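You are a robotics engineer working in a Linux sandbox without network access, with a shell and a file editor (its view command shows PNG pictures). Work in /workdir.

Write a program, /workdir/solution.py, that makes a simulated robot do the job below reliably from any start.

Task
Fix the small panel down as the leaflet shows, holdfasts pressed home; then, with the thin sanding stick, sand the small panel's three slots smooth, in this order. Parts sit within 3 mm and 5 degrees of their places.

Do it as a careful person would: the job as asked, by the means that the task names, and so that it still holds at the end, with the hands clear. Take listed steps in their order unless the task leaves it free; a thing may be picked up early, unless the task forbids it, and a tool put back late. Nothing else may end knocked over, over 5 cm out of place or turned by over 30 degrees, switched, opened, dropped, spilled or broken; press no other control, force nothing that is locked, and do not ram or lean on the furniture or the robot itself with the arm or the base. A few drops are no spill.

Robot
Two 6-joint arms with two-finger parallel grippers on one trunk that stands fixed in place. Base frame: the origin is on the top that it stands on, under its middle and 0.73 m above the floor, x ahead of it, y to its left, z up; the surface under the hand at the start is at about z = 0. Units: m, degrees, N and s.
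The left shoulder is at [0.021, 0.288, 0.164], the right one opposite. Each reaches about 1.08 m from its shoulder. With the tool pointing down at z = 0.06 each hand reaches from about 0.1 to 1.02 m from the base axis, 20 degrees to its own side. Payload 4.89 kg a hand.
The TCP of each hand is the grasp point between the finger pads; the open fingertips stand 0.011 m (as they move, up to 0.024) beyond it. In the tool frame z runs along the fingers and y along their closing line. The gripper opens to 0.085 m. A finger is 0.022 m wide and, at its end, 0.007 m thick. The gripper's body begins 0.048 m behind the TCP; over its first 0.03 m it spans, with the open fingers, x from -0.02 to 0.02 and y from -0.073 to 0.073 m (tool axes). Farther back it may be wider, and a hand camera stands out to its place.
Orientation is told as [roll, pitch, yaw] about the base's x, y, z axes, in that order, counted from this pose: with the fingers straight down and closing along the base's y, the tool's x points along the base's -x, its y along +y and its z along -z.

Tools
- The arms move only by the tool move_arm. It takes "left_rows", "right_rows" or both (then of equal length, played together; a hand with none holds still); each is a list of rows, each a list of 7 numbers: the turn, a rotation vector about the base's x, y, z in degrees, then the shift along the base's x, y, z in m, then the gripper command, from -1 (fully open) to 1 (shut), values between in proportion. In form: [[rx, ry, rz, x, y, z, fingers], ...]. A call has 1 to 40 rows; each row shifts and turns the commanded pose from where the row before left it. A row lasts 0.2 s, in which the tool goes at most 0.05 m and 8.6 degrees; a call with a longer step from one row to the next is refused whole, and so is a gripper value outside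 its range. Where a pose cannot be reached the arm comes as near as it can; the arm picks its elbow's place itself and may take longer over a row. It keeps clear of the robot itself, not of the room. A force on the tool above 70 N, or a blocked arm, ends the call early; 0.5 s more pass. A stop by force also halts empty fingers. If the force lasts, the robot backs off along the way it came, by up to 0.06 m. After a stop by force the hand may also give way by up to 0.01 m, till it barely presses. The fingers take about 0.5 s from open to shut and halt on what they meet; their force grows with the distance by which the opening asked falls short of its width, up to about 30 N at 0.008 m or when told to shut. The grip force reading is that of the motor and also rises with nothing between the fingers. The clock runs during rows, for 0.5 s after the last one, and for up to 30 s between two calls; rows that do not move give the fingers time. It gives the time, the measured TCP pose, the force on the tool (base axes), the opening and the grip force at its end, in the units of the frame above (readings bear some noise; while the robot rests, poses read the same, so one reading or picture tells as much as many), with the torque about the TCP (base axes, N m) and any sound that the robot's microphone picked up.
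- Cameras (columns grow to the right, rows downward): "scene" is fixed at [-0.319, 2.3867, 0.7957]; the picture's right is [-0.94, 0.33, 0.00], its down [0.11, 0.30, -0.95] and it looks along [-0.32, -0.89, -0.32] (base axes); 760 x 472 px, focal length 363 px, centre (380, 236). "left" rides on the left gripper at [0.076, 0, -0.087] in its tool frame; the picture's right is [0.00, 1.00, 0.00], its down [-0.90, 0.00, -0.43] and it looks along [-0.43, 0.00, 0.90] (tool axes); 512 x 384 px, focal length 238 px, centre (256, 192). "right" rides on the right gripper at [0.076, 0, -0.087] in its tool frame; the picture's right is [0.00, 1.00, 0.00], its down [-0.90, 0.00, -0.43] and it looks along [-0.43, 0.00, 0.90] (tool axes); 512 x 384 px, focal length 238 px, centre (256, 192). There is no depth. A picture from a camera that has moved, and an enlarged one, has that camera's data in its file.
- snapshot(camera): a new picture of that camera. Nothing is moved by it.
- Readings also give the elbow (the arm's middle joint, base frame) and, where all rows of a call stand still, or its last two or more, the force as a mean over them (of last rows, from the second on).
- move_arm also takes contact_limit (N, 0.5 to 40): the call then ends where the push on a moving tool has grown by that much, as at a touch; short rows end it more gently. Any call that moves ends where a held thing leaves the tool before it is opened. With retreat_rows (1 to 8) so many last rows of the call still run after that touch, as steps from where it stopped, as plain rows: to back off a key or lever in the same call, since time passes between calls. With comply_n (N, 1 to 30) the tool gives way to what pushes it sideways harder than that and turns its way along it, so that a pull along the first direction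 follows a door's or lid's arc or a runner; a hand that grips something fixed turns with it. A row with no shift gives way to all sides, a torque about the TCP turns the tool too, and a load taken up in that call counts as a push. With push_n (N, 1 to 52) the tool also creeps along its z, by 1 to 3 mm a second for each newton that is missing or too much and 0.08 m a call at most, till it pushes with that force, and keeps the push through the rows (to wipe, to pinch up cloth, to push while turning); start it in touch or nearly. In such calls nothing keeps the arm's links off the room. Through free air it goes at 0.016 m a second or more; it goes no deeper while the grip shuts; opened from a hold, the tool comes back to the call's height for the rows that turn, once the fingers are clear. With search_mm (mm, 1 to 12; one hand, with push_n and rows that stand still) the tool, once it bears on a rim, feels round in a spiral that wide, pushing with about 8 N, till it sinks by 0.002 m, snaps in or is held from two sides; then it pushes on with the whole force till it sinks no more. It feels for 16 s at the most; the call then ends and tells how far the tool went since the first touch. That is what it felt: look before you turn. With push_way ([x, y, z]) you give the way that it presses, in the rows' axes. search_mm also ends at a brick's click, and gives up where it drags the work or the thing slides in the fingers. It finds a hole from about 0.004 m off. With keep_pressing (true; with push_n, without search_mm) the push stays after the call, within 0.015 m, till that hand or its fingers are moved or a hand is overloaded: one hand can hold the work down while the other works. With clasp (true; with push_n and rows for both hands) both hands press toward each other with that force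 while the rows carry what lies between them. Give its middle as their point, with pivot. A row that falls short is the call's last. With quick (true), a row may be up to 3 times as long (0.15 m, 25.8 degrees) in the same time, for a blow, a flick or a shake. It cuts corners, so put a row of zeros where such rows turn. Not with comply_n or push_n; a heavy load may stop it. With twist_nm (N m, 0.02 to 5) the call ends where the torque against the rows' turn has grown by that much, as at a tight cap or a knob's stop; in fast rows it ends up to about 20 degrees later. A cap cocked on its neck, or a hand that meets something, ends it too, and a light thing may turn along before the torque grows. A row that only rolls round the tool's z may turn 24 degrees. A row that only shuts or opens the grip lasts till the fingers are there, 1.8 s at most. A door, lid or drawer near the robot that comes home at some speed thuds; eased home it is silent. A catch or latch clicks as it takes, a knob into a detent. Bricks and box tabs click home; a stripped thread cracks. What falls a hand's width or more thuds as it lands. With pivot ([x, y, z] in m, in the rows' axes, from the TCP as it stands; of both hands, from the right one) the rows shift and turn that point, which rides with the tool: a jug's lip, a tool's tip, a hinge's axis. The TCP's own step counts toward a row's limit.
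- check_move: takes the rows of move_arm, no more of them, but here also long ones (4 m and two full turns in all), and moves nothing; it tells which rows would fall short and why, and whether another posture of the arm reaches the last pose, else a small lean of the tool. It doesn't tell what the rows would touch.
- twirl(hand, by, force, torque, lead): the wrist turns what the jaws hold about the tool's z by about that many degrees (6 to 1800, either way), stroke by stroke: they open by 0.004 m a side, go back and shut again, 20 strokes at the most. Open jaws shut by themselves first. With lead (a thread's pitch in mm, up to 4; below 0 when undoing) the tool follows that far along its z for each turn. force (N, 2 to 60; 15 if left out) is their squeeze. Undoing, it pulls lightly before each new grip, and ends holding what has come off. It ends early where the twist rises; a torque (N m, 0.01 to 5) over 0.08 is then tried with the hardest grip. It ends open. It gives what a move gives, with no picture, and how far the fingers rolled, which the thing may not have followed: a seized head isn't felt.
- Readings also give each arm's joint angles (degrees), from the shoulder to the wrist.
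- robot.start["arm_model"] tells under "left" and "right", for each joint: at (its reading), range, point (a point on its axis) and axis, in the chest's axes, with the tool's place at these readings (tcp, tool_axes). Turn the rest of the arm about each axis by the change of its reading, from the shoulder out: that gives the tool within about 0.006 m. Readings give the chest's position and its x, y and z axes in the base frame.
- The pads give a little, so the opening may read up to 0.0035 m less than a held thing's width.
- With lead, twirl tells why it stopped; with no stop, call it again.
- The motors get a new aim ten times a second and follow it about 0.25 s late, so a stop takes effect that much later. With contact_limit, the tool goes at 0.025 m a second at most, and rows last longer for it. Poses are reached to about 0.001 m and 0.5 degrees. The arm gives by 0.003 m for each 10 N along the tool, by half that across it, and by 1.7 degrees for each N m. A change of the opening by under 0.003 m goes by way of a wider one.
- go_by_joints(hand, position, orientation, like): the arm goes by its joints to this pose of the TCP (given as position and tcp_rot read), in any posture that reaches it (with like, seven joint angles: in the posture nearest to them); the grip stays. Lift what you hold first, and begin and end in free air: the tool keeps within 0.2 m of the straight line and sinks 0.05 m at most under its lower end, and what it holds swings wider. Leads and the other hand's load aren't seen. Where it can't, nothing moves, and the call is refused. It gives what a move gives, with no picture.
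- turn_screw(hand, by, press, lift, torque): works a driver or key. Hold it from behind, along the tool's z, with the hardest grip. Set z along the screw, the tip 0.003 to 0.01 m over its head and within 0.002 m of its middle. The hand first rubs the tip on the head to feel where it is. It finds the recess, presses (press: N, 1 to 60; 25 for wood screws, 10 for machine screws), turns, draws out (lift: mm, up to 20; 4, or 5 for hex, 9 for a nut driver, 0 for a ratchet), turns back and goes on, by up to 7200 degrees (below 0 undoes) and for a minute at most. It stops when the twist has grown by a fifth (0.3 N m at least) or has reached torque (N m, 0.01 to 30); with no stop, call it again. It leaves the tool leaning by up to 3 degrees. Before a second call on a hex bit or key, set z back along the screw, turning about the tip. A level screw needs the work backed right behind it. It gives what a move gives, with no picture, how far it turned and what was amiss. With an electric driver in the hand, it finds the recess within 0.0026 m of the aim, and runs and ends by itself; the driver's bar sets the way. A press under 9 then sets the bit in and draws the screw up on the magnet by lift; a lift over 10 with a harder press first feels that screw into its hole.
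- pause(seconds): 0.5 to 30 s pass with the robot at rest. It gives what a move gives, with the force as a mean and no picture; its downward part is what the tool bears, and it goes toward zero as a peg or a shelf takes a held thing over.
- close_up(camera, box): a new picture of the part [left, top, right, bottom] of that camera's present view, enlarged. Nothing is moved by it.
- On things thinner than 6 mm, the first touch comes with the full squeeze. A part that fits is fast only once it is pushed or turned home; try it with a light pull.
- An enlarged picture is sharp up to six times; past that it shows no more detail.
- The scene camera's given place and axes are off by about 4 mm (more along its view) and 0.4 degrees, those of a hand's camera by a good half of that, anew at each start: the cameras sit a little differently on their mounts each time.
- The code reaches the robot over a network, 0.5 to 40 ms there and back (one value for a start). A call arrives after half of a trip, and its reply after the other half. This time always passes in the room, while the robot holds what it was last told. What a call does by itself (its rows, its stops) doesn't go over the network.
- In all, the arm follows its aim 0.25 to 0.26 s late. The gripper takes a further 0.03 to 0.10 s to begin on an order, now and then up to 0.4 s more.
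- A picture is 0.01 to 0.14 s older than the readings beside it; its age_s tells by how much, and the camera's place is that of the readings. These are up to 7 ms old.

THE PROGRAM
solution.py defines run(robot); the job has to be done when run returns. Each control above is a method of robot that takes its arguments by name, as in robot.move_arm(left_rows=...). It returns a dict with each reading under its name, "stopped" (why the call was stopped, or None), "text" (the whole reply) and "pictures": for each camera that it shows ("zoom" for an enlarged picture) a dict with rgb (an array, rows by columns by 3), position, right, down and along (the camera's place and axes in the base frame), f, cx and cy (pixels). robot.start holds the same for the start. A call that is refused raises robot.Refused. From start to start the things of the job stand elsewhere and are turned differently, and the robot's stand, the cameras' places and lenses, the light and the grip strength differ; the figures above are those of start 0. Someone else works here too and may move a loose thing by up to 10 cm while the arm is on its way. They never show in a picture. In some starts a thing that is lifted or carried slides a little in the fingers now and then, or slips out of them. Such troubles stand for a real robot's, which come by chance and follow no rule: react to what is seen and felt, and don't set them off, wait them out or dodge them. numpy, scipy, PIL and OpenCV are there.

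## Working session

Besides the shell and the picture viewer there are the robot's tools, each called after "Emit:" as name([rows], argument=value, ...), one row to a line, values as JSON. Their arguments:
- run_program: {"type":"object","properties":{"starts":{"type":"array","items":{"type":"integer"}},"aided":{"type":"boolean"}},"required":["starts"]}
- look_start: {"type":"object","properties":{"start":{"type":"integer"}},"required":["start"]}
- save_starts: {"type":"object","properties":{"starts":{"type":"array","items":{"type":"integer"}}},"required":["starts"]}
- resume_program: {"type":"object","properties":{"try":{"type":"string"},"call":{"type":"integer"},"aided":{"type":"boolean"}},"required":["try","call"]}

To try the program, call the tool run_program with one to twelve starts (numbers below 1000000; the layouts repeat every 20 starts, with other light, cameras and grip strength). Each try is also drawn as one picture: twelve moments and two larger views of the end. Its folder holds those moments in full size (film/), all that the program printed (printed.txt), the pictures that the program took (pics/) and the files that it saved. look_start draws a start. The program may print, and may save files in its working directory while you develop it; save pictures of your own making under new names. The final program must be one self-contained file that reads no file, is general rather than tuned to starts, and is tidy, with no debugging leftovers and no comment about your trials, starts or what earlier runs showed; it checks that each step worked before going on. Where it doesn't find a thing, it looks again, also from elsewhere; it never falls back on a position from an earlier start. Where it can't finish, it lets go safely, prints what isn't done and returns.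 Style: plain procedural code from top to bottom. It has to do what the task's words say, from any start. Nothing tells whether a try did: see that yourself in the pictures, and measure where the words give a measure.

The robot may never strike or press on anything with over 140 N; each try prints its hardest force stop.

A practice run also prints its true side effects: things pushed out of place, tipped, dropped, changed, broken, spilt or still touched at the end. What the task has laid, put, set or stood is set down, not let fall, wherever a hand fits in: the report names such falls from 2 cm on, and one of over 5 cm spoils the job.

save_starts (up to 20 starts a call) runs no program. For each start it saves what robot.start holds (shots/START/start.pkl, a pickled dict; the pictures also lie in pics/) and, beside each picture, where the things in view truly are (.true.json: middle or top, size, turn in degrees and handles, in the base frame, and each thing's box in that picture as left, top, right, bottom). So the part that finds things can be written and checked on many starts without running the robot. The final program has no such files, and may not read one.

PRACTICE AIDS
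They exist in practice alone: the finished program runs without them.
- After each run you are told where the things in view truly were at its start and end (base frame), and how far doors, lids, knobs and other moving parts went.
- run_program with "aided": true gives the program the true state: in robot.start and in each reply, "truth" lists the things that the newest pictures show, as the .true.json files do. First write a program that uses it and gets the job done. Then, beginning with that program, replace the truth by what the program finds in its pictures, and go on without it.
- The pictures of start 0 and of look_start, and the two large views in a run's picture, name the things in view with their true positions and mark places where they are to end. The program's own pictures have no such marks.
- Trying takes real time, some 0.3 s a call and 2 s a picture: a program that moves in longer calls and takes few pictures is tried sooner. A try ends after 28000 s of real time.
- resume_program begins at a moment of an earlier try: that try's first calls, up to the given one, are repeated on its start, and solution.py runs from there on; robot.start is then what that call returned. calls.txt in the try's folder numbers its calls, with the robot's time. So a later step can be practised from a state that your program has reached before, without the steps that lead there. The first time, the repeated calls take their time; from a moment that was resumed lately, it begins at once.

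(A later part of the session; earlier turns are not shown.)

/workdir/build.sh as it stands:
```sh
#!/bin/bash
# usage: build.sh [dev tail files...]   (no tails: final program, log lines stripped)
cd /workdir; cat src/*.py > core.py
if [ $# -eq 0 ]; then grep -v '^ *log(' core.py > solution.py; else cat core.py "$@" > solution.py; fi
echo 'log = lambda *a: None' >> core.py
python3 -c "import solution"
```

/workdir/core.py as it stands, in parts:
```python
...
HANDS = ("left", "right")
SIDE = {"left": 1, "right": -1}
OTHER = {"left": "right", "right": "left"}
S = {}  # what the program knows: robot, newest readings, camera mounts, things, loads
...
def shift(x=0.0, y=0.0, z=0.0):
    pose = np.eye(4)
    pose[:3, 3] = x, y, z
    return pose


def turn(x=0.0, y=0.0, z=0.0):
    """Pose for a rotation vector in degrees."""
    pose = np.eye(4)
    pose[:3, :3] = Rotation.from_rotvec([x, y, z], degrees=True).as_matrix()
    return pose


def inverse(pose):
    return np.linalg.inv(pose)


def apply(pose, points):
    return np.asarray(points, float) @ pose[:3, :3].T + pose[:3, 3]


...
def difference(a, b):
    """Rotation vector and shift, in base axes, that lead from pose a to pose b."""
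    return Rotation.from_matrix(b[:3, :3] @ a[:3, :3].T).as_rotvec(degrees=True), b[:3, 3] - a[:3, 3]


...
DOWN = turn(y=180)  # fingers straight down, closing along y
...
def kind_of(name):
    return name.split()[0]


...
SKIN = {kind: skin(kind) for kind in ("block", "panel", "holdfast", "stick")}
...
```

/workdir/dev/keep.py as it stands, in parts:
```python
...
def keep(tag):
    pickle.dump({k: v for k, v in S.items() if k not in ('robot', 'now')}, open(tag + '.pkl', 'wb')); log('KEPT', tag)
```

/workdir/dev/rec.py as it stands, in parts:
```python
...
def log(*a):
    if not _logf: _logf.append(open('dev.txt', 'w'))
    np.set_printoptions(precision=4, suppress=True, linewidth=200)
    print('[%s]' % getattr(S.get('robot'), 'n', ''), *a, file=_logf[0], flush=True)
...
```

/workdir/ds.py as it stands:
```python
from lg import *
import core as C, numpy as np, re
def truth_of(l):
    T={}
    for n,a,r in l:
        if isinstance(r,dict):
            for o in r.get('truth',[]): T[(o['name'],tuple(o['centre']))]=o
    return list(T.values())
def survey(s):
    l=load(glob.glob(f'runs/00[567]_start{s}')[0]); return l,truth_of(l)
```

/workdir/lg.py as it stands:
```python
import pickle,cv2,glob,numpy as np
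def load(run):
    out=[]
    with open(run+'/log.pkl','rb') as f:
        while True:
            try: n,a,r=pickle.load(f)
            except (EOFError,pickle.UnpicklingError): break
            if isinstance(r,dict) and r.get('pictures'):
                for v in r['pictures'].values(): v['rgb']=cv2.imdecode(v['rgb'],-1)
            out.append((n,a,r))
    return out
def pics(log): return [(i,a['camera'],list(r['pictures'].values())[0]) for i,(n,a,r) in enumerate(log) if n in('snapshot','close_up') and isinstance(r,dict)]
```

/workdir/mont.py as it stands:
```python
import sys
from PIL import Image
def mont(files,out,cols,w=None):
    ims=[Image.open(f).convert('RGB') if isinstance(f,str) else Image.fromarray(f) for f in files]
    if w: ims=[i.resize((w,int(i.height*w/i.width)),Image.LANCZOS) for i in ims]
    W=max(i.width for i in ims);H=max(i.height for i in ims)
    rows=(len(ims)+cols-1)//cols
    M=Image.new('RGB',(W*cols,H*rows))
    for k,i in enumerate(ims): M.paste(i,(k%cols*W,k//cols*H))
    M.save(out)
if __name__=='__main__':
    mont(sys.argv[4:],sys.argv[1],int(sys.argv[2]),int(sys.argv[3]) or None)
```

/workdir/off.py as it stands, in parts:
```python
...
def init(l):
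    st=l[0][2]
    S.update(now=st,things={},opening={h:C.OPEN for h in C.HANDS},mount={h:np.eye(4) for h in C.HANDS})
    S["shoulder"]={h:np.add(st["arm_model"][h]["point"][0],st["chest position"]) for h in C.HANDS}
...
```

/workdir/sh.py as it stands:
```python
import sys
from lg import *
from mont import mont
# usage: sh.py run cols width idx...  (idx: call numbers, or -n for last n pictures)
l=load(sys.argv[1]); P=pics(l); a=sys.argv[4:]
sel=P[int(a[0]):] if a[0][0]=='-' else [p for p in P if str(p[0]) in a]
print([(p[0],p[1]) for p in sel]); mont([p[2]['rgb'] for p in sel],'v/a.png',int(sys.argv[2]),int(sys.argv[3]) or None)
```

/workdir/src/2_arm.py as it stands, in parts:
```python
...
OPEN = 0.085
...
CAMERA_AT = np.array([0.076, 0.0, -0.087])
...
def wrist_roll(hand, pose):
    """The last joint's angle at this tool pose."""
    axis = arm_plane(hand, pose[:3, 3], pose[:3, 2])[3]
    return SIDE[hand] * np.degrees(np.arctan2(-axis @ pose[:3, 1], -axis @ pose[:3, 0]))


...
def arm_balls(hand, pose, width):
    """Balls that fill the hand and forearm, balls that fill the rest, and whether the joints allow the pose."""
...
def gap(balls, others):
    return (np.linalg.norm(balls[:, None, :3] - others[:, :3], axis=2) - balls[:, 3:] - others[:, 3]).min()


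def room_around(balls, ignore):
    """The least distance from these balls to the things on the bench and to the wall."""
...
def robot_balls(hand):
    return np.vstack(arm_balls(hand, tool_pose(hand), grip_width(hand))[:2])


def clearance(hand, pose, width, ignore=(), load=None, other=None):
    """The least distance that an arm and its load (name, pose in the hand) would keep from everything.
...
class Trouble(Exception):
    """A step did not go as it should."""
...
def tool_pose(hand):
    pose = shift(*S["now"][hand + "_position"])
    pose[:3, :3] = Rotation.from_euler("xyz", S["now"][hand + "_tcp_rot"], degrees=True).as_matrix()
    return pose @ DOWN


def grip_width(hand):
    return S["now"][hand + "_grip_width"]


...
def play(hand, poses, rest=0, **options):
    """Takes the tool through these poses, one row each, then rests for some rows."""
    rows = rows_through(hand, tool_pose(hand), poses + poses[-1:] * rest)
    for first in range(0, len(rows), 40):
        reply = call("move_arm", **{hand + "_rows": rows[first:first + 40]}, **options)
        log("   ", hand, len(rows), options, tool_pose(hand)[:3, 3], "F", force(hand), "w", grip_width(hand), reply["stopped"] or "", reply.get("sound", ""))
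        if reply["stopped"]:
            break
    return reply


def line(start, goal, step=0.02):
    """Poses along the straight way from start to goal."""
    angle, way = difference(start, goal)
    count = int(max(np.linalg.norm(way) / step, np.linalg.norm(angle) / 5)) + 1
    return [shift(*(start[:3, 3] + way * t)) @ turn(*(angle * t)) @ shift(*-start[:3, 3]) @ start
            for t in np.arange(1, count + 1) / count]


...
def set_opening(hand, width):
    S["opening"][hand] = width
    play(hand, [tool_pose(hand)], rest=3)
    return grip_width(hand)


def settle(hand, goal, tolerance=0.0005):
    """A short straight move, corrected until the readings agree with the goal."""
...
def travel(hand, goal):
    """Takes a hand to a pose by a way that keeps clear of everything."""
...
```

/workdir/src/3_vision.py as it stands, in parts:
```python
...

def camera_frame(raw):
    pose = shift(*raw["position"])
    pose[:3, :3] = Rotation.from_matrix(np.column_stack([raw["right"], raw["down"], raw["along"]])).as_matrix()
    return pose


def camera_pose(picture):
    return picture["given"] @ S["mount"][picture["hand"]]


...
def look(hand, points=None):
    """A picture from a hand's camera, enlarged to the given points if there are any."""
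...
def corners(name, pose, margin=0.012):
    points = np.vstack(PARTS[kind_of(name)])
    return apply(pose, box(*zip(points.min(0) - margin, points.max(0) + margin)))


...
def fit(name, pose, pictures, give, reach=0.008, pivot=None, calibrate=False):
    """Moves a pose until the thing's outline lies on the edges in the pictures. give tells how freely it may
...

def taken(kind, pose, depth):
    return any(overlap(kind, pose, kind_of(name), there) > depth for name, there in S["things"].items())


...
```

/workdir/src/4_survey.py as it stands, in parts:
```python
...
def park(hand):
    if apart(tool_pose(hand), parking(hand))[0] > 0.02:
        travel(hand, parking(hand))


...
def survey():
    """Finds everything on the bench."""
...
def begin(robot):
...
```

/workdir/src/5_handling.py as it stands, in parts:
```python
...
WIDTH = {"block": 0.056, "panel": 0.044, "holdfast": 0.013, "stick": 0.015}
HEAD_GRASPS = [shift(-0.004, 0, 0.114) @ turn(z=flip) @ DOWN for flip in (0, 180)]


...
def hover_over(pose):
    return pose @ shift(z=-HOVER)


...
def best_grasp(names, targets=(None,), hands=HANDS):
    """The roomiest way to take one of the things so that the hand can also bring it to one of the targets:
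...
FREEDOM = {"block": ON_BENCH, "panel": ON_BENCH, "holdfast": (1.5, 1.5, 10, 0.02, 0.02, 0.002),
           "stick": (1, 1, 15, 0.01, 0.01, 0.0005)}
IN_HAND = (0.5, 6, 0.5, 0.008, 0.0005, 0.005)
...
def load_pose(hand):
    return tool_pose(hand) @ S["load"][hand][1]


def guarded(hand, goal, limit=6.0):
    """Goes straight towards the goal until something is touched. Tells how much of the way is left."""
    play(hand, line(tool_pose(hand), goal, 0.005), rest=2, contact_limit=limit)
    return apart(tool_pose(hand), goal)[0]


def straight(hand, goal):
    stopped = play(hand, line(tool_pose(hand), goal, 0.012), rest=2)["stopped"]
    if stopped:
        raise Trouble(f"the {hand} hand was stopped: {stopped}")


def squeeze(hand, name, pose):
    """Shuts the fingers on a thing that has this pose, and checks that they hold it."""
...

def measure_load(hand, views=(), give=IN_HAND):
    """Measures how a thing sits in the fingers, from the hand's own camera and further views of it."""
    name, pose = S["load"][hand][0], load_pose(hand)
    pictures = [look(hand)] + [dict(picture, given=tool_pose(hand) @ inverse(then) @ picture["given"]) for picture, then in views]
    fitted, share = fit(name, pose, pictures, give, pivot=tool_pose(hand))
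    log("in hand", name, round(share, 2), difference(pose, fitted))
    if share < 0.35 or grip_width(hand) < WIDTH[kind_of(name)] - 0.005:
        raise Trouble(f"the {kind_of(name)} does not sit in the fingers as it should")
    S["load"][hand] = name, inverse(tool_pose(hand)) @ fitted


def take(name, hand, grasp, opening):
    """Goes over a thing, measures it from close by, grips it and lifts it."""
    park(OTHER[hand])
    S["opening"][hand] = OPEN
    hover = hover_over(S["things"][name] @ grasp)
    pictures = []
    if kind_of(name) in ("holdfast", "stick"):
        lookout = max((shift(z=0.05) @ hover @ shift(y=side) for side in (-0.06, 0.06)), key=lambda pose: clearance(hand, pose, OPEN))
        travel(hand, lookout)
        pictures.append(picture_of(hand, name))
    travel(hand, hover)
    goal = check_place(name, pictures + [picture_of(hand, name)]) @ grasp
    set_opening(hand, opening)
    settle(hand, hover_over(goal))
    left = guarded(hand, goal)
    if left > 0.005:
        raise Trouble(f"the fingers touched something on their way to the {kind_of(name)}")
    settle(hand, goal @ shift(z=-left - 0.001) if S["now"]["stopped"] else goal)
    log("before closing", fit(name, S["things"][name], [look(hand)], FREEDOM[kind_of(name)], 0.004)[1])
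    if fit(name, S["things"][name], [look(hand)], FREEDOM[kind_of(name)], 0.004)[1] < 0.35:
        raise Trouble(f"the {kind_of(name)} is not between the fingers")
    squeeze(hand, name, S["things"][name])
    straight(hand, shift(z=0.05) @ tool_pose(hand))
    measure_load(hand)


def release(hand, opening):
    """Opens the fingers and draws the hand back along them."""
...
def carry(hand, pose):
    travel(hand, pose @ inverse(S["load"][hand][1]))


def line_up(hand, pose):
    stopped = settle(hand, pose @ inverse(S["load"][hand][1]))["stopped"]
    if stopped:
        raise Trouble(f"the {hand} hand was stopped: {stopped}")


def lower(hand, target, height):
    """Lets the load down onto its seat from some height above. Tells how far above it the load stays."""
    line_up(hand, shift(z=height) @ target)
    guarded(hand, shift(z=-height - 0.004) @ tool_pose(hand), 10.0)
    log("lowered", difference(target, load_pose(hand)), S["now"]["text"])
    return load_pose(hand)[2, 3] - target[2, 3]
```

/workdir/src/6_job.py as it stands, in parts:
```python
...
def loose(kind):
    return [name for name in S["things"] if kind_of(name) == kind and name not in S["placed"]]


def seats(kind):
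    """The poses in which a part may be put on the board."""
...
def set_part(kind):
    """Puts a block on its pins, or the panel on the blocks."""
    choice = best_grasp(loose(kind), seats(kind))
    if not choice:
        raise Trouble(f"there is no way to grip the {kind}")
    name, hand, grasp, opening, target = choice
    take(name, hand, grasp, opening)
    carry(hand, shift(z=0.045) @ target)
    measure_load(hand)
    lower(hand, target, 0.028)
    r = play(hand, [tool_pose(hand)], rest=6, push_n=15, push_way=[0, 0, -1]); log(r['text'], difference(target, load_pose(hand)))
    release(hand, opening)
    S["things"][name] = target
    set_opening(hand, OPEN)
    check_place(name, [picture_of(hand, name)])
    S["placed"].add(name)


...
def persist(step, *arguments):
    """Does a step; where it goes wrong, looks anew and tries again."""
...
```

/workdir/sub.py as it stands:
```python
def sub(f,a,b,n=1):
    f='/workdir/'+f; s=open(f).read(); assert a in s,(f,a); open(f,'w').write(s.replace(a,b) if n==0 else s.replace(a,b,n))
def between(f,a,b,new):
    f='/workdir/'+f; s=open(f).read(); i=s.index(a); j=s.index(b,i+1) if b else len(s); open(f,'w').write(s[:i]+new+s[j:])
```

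```bash
cd /workdir && python3 - <<'EOF'
from sub import *
between('src/3_vision.py','def camera_frame','def camera_pose','''def camera_frame(hand, raw):
    """A picture's camera pose. Its place is taken from the tool's reading, which is the truer one."""
    pose = shift(*apply(tool_pose(hand), CAMERA_AT))
    pose[:3, :3] = Rotation.from_matrix(np.column_stack([raw["right"], raw["down"], raw["along"]])).as_matrix()
    return pose


''')
sub('src/3_vision.py','camera_frame(raw)','camera_frame(hand, raw)')
sub('src/4_survey.py','camera_frame(raw)','camera_frame(hand, raw)')
sub('src/5_handling.py','''    log("before closing", fit(name, S["things"][name], [look(hand)], FREEDOM[kind_of(name)], 0.004)[1])
    if fit(name, S["things"][name], [look(hand)], FREEDOM[kind_of(name)], 0.004)[1] < 0.35:
''','''    share = fit(name, S["things"][name], [look(hand)], FREEDOM[kind_of(name)], 0.004)[1]
    log("before closing", share)
    if share < 0.35:
''')
sub('src/5_handling.py',', S["now"]["text"])',')')
sub('src/6_job.py',"log(r['text'], ","log('pushed', ")
sub('src/2_arm.py','''reply["stopped"] or "", reply.get("sound", ""))''','''[line for line in reply["text"].split("\\n") if not line.startswith(("clock", "left", "right", "chest"))] or "")''')
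between('src/5_handling.py','def measure_load','def take','''def measure_load(hand, pictures=(), give=IN_HAND):
    """Measures how a thing sits in the fingers, with the hand's own camera and any further pictures."""
    name, pose = S["load"][hand][0], load_pose(hand)
    fitted, share = fit(name, pose, [look(hand), *pictures], give, pivot=tool_pose(hand))
    log("in hand", name, round(share, 2), difference(pose, fitted))
    if share < 0.35 or grip_width(hand) < WIDTH[kind_of(name)] - 0.005:
        raise Trouble(f"the {kind_of(name)} does not sit in the fingers as it should")
    S["load"][hand] = name, inverse(tool_pose(hand)) @ fitted


def picture_of_load(hand):
    """What the other hand's camera sees of this hand's load."""
    return look(OTHER[hand], corners(S["load"][hand][0], load_pose(hand), 0.015))


''')
open('src/5_handling.py','a').write('''

HEAD_GRASP = shift(-0.004, 0, 0.114) @ DOWN
HEAD_OPENING = 0.034
BY_THE_HEAD = (0.7, 6, 5, 0.005, 0.0005, 0.005)


def meeting_place(giver):
    """A pose for a holdfast at which the other hand can take it by its head, if possible over bare bench."""
    taker, grasp = OTHER[giver], inverse(S["load"][giver][1])
    options = []
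    for x, y, z, lean, spin in itertools.product((0.28, 0.38), (-0.2, -0.1, 0, 0.1, 0.2), (0.2, 0.26), (0, 25, 50), range(0, 360, 30)):
        pose = shift(x, y, z) @ turn(x=-lean * SIDE[taker]) @ turn(z=spin) @ shift(z=-0.08)
        bare = min(room_around(np.array([[x, y, 0.02, 0]]), ()), 0.06)
        rolls = abs(wrist_roll(giver, pose @ grasp)), abs(wrist_roll(taker, pose @ HEAD_GRASP))
        if (pose @ grasp)[1, 2] * SIDE[giver] < -0.3 and (pose @ grasp)[2, 2] < 0.05 and max(rolls) < 160:
            options.append((z + sum(rolls) / 3000 + abs((pose @ grasp)[0, 2]) / 10 + abs(lean - 25) / 1000 - bare, pose))
    for _, pose in sorted(options, key=lambda option: option[0]):
        ways = {giver: (pose @ grasp, WIDTH["holdfast"]), taker: (pose @ HEAD_GRASP, HEAD_OPENING)}
        balls = {hand: np.vstack(arm_balls(hand, *ways[hand])[:2]) for hand in HANDS}
        if all(clearance(hand, ways[hand][0], ways[hand][1], other=balls[OTHER[hand]]) > 0.004
               and clearance(hand, hover_over(ways[hand][0]), OPEN, other=balls[OTHER[hand]]) > 0.02 for hand in HANDS):
            return pose
    return None


def hand_over(giver, place):
    """Passes a holdfast to the other hand, which takes it by its head. Gives that hand."""
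    taker, name = OTHER[giver], S["load"][giver][0]
    carry(giver, place)
    travel(taker, hover_over(load_pose(giver) @ HEAD_GRASP))
    measure_load(giver, [picture_of_load(giver)], (5, 6, 0.7, 0.008, 0.0007, 0.004))
    goal = load_pose(giver) @ HEAD_GRASP
    set_opening(taker, HEAD_OPENING)
    settle(taker, hover_over(goal))
    if guarded(taker, goal, 4.0) > 0.004:
        raise Trouble("the fingers touched something on their way to the holdfast's head")
    settle(taker, goal)
    squeeze(taker, name, load_pose(giver))
    S["load"][giver] = None
    release(giver, 0.05)
    set_opening(giver, OPEN)
    measure_load(taker, [picture_of_load(taker)], BY_THE_HEAD)
    return taker
''')
sub('src/5_handling.py','HEAD_GRASPS = [shift(-0.004, 0, 0.114) @ turn(z=flip) @ DOWN for flip in (0, 180)]\n','')
EOF
cat > dev/t2.py <<'EOF'

def hold():
    name, hand, grasp, opening, _ = best_grasp(loose('holdfast'))
    take(name, hand, grasp, opening)
    place = meeting_place(hand); log('place', place)
    hand = hand_over(hand, place)
    target = min(seats('holdfast'), key=lambda p: -SIDE[hand] * p[1, 3])
    park(OTHER[hand])
    carry(hand, shift(z=0.085) @ target)
    measure_load(hand, [picture_of_load(hand)], BY_THE_HEAD)
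    line_up(hand, shift(z=0.085) @ target)
    straight(hand, shift(z=-0.055) @ tool_pose(hand))
    measure_load(hand, [picture_of_load(hand)], BY_THE_HEAD)
    S['hand'] = hand; S['target'] = target
    keep('above')
    lower(hand, target, 0.028)
    picture_of_load(hand)
    for n in (5, 10, 20, 30, 40, 50):
        play(hand, [tool_pose(hand)], rest=7, push_n=n); log('pushed', n, difference(target, load_pose(hand)))
    picture_of_load(hand); look(hand)
    guarded(hand, shift(z=0.03) @ tool_pose(hand), 60 - 20)
    picture_of_load(hand); look(hand)
def run(robot):
    begin(robot); survey(); keep('survey')
    for kind in ('block', 'block', 'panel'):
        if not persist(set_part, kind): break
    for h in HANDS: park(h)
    keep('panel')
    persist(hold)
EOF
./build.sh dev/keep.py dev/t2.py dev/rec.py
cat > lv.sh <<'EOF'
#!/bin/bash
# lv.sh run from [to] [all]: log view without plain moves
f=$(ls -d /workdir/runs/$1* | tail -1)/dev.txt
awk -F'[][]' -v a=$2 -v b=${3:-99999} '{if ($0 ~ /^\[[0-9]+\]/) n=$2} n>=a && n<=b' $f | if [ -z "$4" ]; then grep -v "guess\|\] travel" | grep -v "^.[0-9]*.  *\(left\|right\) [0-9]* {} .*w [0-9.]* *$"; else cat; fi | sed 's/array//g;s/np.float64//g;s/; the commanded pose[^'"'"']*//;s/the force on the tool changed by as much as was asked/contact/;s/  */ /g' | cut -c1-260
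EOF
chmod +x lv.sh
```

```text
(no output)
```

Emit:
run_program(starts=[0])

```text
start 0: the program ran to its end; ended at 322 s after 198 calls; force stops 0; side effects: sand dog1 is still touched; picture: runs/010_start0/film.png
truly, at the start (base frame, m): bearer block middle [0.234, -0.114, 0.032], turned -112.0 degrees; bearer block middle [0.297, -0.23, 0.032], turned -91.0 degrees; small panel middle [0.271, 0.441, 0.01], turned -68.0 degrees; holdfast middle [0.539, -0.067, 0.009], turned 161.0 degrees; holdfast middle [0.324, -0.32, 0.009], turned -99.0 degrees; thin sanding stick middle [0.482, -0.165, 0.108], turned -132.0 degrees; leaflet middle [0.576, 0.24, 0.133], turned -95.0 degrees; tool stand middle [0.515, -0.233, 0.025], turned -55.0 degrees; leaflet middle [0.644, -0.725, 0.133], turned -90.0 degrees
truly, at the end (base frame, m): bearer block middle [0.315, 0.206, 0.057], turned 90.0 degrees; bearer block middle [0.315, -0.012, 0.057], turned -90.0 degrees; small panel middle [0.315, 0.096, 0.085], turned -90.0 degrees; holdfast middle [0.539, -0.067, 0.009], turned 161.0 degrees; holdfast middle [0.396, 0.2, 0.083], turned -101.0 degrees; thin sanding stick middle [0.482, -0.165, 0.108], turned -132.0 degrees; leaflet middle [0.576, 0.24, 0.133], turned -95.0 degrees; tool stand middle [0.515, -0.233, 0.025], turned -55.0 degrees
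```

```bash
cd /workdir && ./lv.sh 010 0
```

```text
[47] board [0.3355 0.0969 0.025 ] -0.05242336513883573 0.9771776340813998 [(([ 0.1151, 0.0667, -0.1559]), ([-0.0013, 0.0011, -0.0008])), (([ 0.2033, 0.0804, -0.0887]), ([0.0007, 0.0013, 0.0007]))]
[47] things [('board', ([0.3355, 0.0969, 0.025 ]), (-0.1)), ('leaflet', ([0.5759, 0.2396, 0. ]), (-4.9)), ('leaflet 2', ([ 0.6455, -0.7289, 0. ]), (0.2)), ('stand', ([ 0.5142, -0.2328, -0. ]), (-54.8)), ('stick', ([ 0.4832, -0.1664, 0.008 ]), (-60.6)), ('panel
[47] KEPT survey
[47] grasp ('block', 'right', ([ 0., 0., -1.]), ([0. , 0. , 0.047]), 0.074) 0.01846732839814942
[52] check block 0.9 (([-0.0005, -0.0003, -0.0287]), ([0.0004, 0. , 0. ]))
[58] right 20 {'contact_limit': 6.0} [ 0.2348 -0.114 0.0468] F [ 0.1 -1.3 -0.1] w 0.074 
[60] before closing 0.8347826086956521
[63] in hand block 0.89 (([-0.148 , 0.681 , 0.0637]), ([-0.0005, -0.0002, -0.0007]))
[66] in hand block 0.89 (([ 0.205 , 0.0969, -0.0652]), ([-0. , 0. , -0.0001]))
[71] right 9 {'contact_limit': 10.0} [0.3149 0.2065 0.0719] F [-1.2 -3.1 4. ] w 0.0559 
[71] lowered (([ 0.2149, -0.1777, 0.233 ]), ([-0.0005, -0.0007, -0.0008]))
[72] right 7 {'push_n': 15, 'push_way': [0, 0, -1]} [0.3149 0.2064 0.0717] F [-4. -4.6 12.9] w 0.0559 
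[72] pushed (([ 0.4148, -0.1778, 0.1306]), ([-0.0005, -0.0006, -0.001 ]))
[76] check block 0.93 (([0.0001, 0.0008, 0.1708]), ([-0.0005, -0.0008, 0. ]))
[76] grasp ('block 2', 'right', ([ 0., -0., -1.]), ([0. , 0. , 0.047]), 0.074) 0.019053186135245065
[79] check block 2 0.93 (([-0.0002, -0.0015, -0.1895]), ([0.0001, 0.0007, 0. ]))
[85] right 21 {'contact_limit': 6.0} [ 0.297 -0.2303 0.0458] F [-0.5 0.6 0. ] w 0.0745 
[90] before closing 0.9310344827586207
[93] in hand block 2 0.89 (([-0.0847, 0.6089, 0.0832]), ([-0.0004, -0. , -0.0006]))
[96] in hand block 2 0.89 (([-0.4588, -0.1271, 0.0266]), ([ 0.0001, -0.0004, 0.0001]))
[101] right 9 {'contact_limit': 10.0} [ 0.3147 -0.0125 0.0723] F [ 1.3 0.5 -4.4] w 0.0561 ["stopped in row 8 (right hand): contact's line, as far along as the tool got"]
[101] lowered (([ 0.2562, -0.0267, 0.1559]), ([-0.0004, 0.001 , -0.0003]))
[102] right 7 {'push_n': 15, 'push_way': [0, 0, -1]} [ 0.3147 -0.0121 0.072 ] F [-2.2 -1.2 12.2] w 0.0561 
[102] pushed (([-0.1437, -0.0261, 0.1532]), ([-0.0004, 0.001 , -0.0006]))
[106] check block 2 0.93 (([-0.0003, -0.0008, 0.0479]), ([-0.0003, 0.0008, 0. ]))
[106] grasp ('panel', 'right', ([ 0., -0., -1.]), ([ 0. , -0.033 , 0.0251]), 0.054) 0.01646241789384697
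[109] check panel 0.85 (([ 0.0012, 0.0022, -0.0263]), ([-0.0008, -0.0004, 0. ]))
[112] right 21 {'contact_limit': 6.0} [0.2832 0.4115 0.0266] F [-0.3 0.7 -0.3] w 0.0546 
[117] before closing 0.7237569060773481
[120] in hand panel 0.79 (([ 0.5654, -0.418 , 0.0401]), ([ 0.0004, -0.0005, 0.0015]))
[122] right 14 {} [0.3159 0.0654 0.144 ] F [-0.9 -0.5 -4.9] w 0.0441 ['the left upper arm leant on something, up to 6 N']
[123] in hand panel 0.7 (([-0.9431, 0.9335, -0.6242]), ([ 0.0008, -0. , -0.0009]))
[125] right 9 {'contact_limit': 10.0} [0.3148 0.0629 0.1003] F [ 0.6 0.5 -3.5] w 0.0441 ["stopped in row 8 (right hand): contact's line, as far along as the tool got"]
[125] lowered (([ 0.1484, -0.0591, 0.0779]), ([-0.0004, -0.0008, 0.0013]))
[126] right 7 {'push_n': 15, 'push_way': [0, 0, -1]} [0.3149 0.0629 0.1002] F [-3.6 -3.2 10. ] w 0.0441 
[126] pushed (([ 0.1491, -0.1592, -0.0219]), ([-0.0002, -0.0008, 0.0012]))
[130] check panel 0.86 (([-0.0006, 0.0019, 0.4488]), ([-0.0008, -0.0001, 0. ]))
[132] KEPT panel
[132] grasp ('holdfast', 'right', ([-0.0147, 0.0024, -0.9999]), ([-0.0015, 0.0189, 0.062 ]), 0.032) 0.019121245966050686
[138] check holdfast 0.91 (([1.6895, 0.2347, 0.3891]), ([ 0.0003, -0.0003, 0.0017]))
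[143] right 21 {'contact_limit': 6.0} [ 0.3292 -0.2994 0.0293] F [ 0.5 -0.7 -0.5] w 0.0322 
[146] before closing 0.8533333333333334
[149] in hand holdfast 0.78 (([ 0.0119, -0.3614, -0.1617]), ([0.0002, 0.0003, 0.0024]))
[149] place [[-1. -0. 0. 0.38 ]
 [ 0. -0.9063 0.4226 -0.2338]
 [-0. 0.4226 0.9063 0.1275]
 [ 0. 0. 0. 1. ]]
[155] in hand holdfast 0.81 (([-2.4575, -2.6882, -4.7811]), ([-0.0001, 0.0009, 0.0003]))
[161] left 21 {'contact_limit': 4.0} [ 0.382 -0.182 0.2291] F [ 0. -0.7 0. ] w 0.0343 
[168] in hand holdfast 0.88 (([ 1.3481, -0.5765, -2.2778]), ([-0.0002, 0.0024, -0.0025]))
[174] in hand holdfast 0.64 (([-0.3706, 3.5424, -0.0136]), ([-0.0044, -0.0005, -0.005 ]))
[181] in hand holdfast 0.61 (([-0.0468, 1.9326, 0.0682]), ([-0.0031, -0.0002, -0.0012]))
[181] KEPT above
[186] left 9 {'contact_limit': 10.0} [0.4109 0.1948 0.1396] F [ 0.2 0.3 -0.8] w 0.0138 ["stopped in row 5 (left hand): contact's line, as far along as the tool got"]
[186] lowered (([0.1251, 0.4016, 0.1472]), ([-0.0008, -0.0001, 0.0156]))
[188] left 8 {'push_n': 5} [0.411 0.1948 0.1396] F [-0.2 0.5 2.6] w 0.0138 
[188] pushed 5 (([0.1251, 0.4016, 0.1472]), ([-0.0007, -0.0001, 0.0156]))
[189] left 8 {'push_n': 10} [0.4112 0.1946 0.1396] F [-0.8 -0.1 7.4] w 0.0138 
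[189] pushed 10 (([0.1293, 0.3017, 0.1473]), ([-0.0003, -0.0003, 0.0156]))
[190] left 8 {'push_n': 20} [0.4125 0.1946 0.1342] F [-2. 1.1 14.2] w 0.0138 
[190] pushed 20 (([0.142 , 0.0021, 0.2477]), ([ 0.0016, -0.0002, 0.0102]))
[191] left 8 {'push_n': 30} [0.4143 0.195 0.1224] F [-2.1 0.3 17.4] w 0.0138 
[191] pushed 30 (([ 0.1464, -0.0979, 0.2478]), ([ 0.0037, 0.0002, -0.0016]))
[192] left 8 {'push_n': 40} [0.4155 0.1952 0.0997] F [-6.3 -0.5 34.3] w 0.0139 
[192] pushed 40 (([-0.1652, 0.1891, 0.1229]), ([ 0.0042, -0.0003, -0.0243]))
[193] left 8 {'push_n': 50} [0.4157 0.195 0.0996] F [-10. 1. 49.1] w 0.0139 
[193] pushed 50 (([-0.0656, 0.1933, 0.1311]), ([ 0.0044, -0.0003, -0.0244]))
[196] left 9 {'contact_limit': 40} [0.4165 0.1953 0.1001] F [ 0.5 -0.3 4.1] w 0.0139 ["stopped in row 2 (left hand): contact's line, as far along as the tool got"]
```

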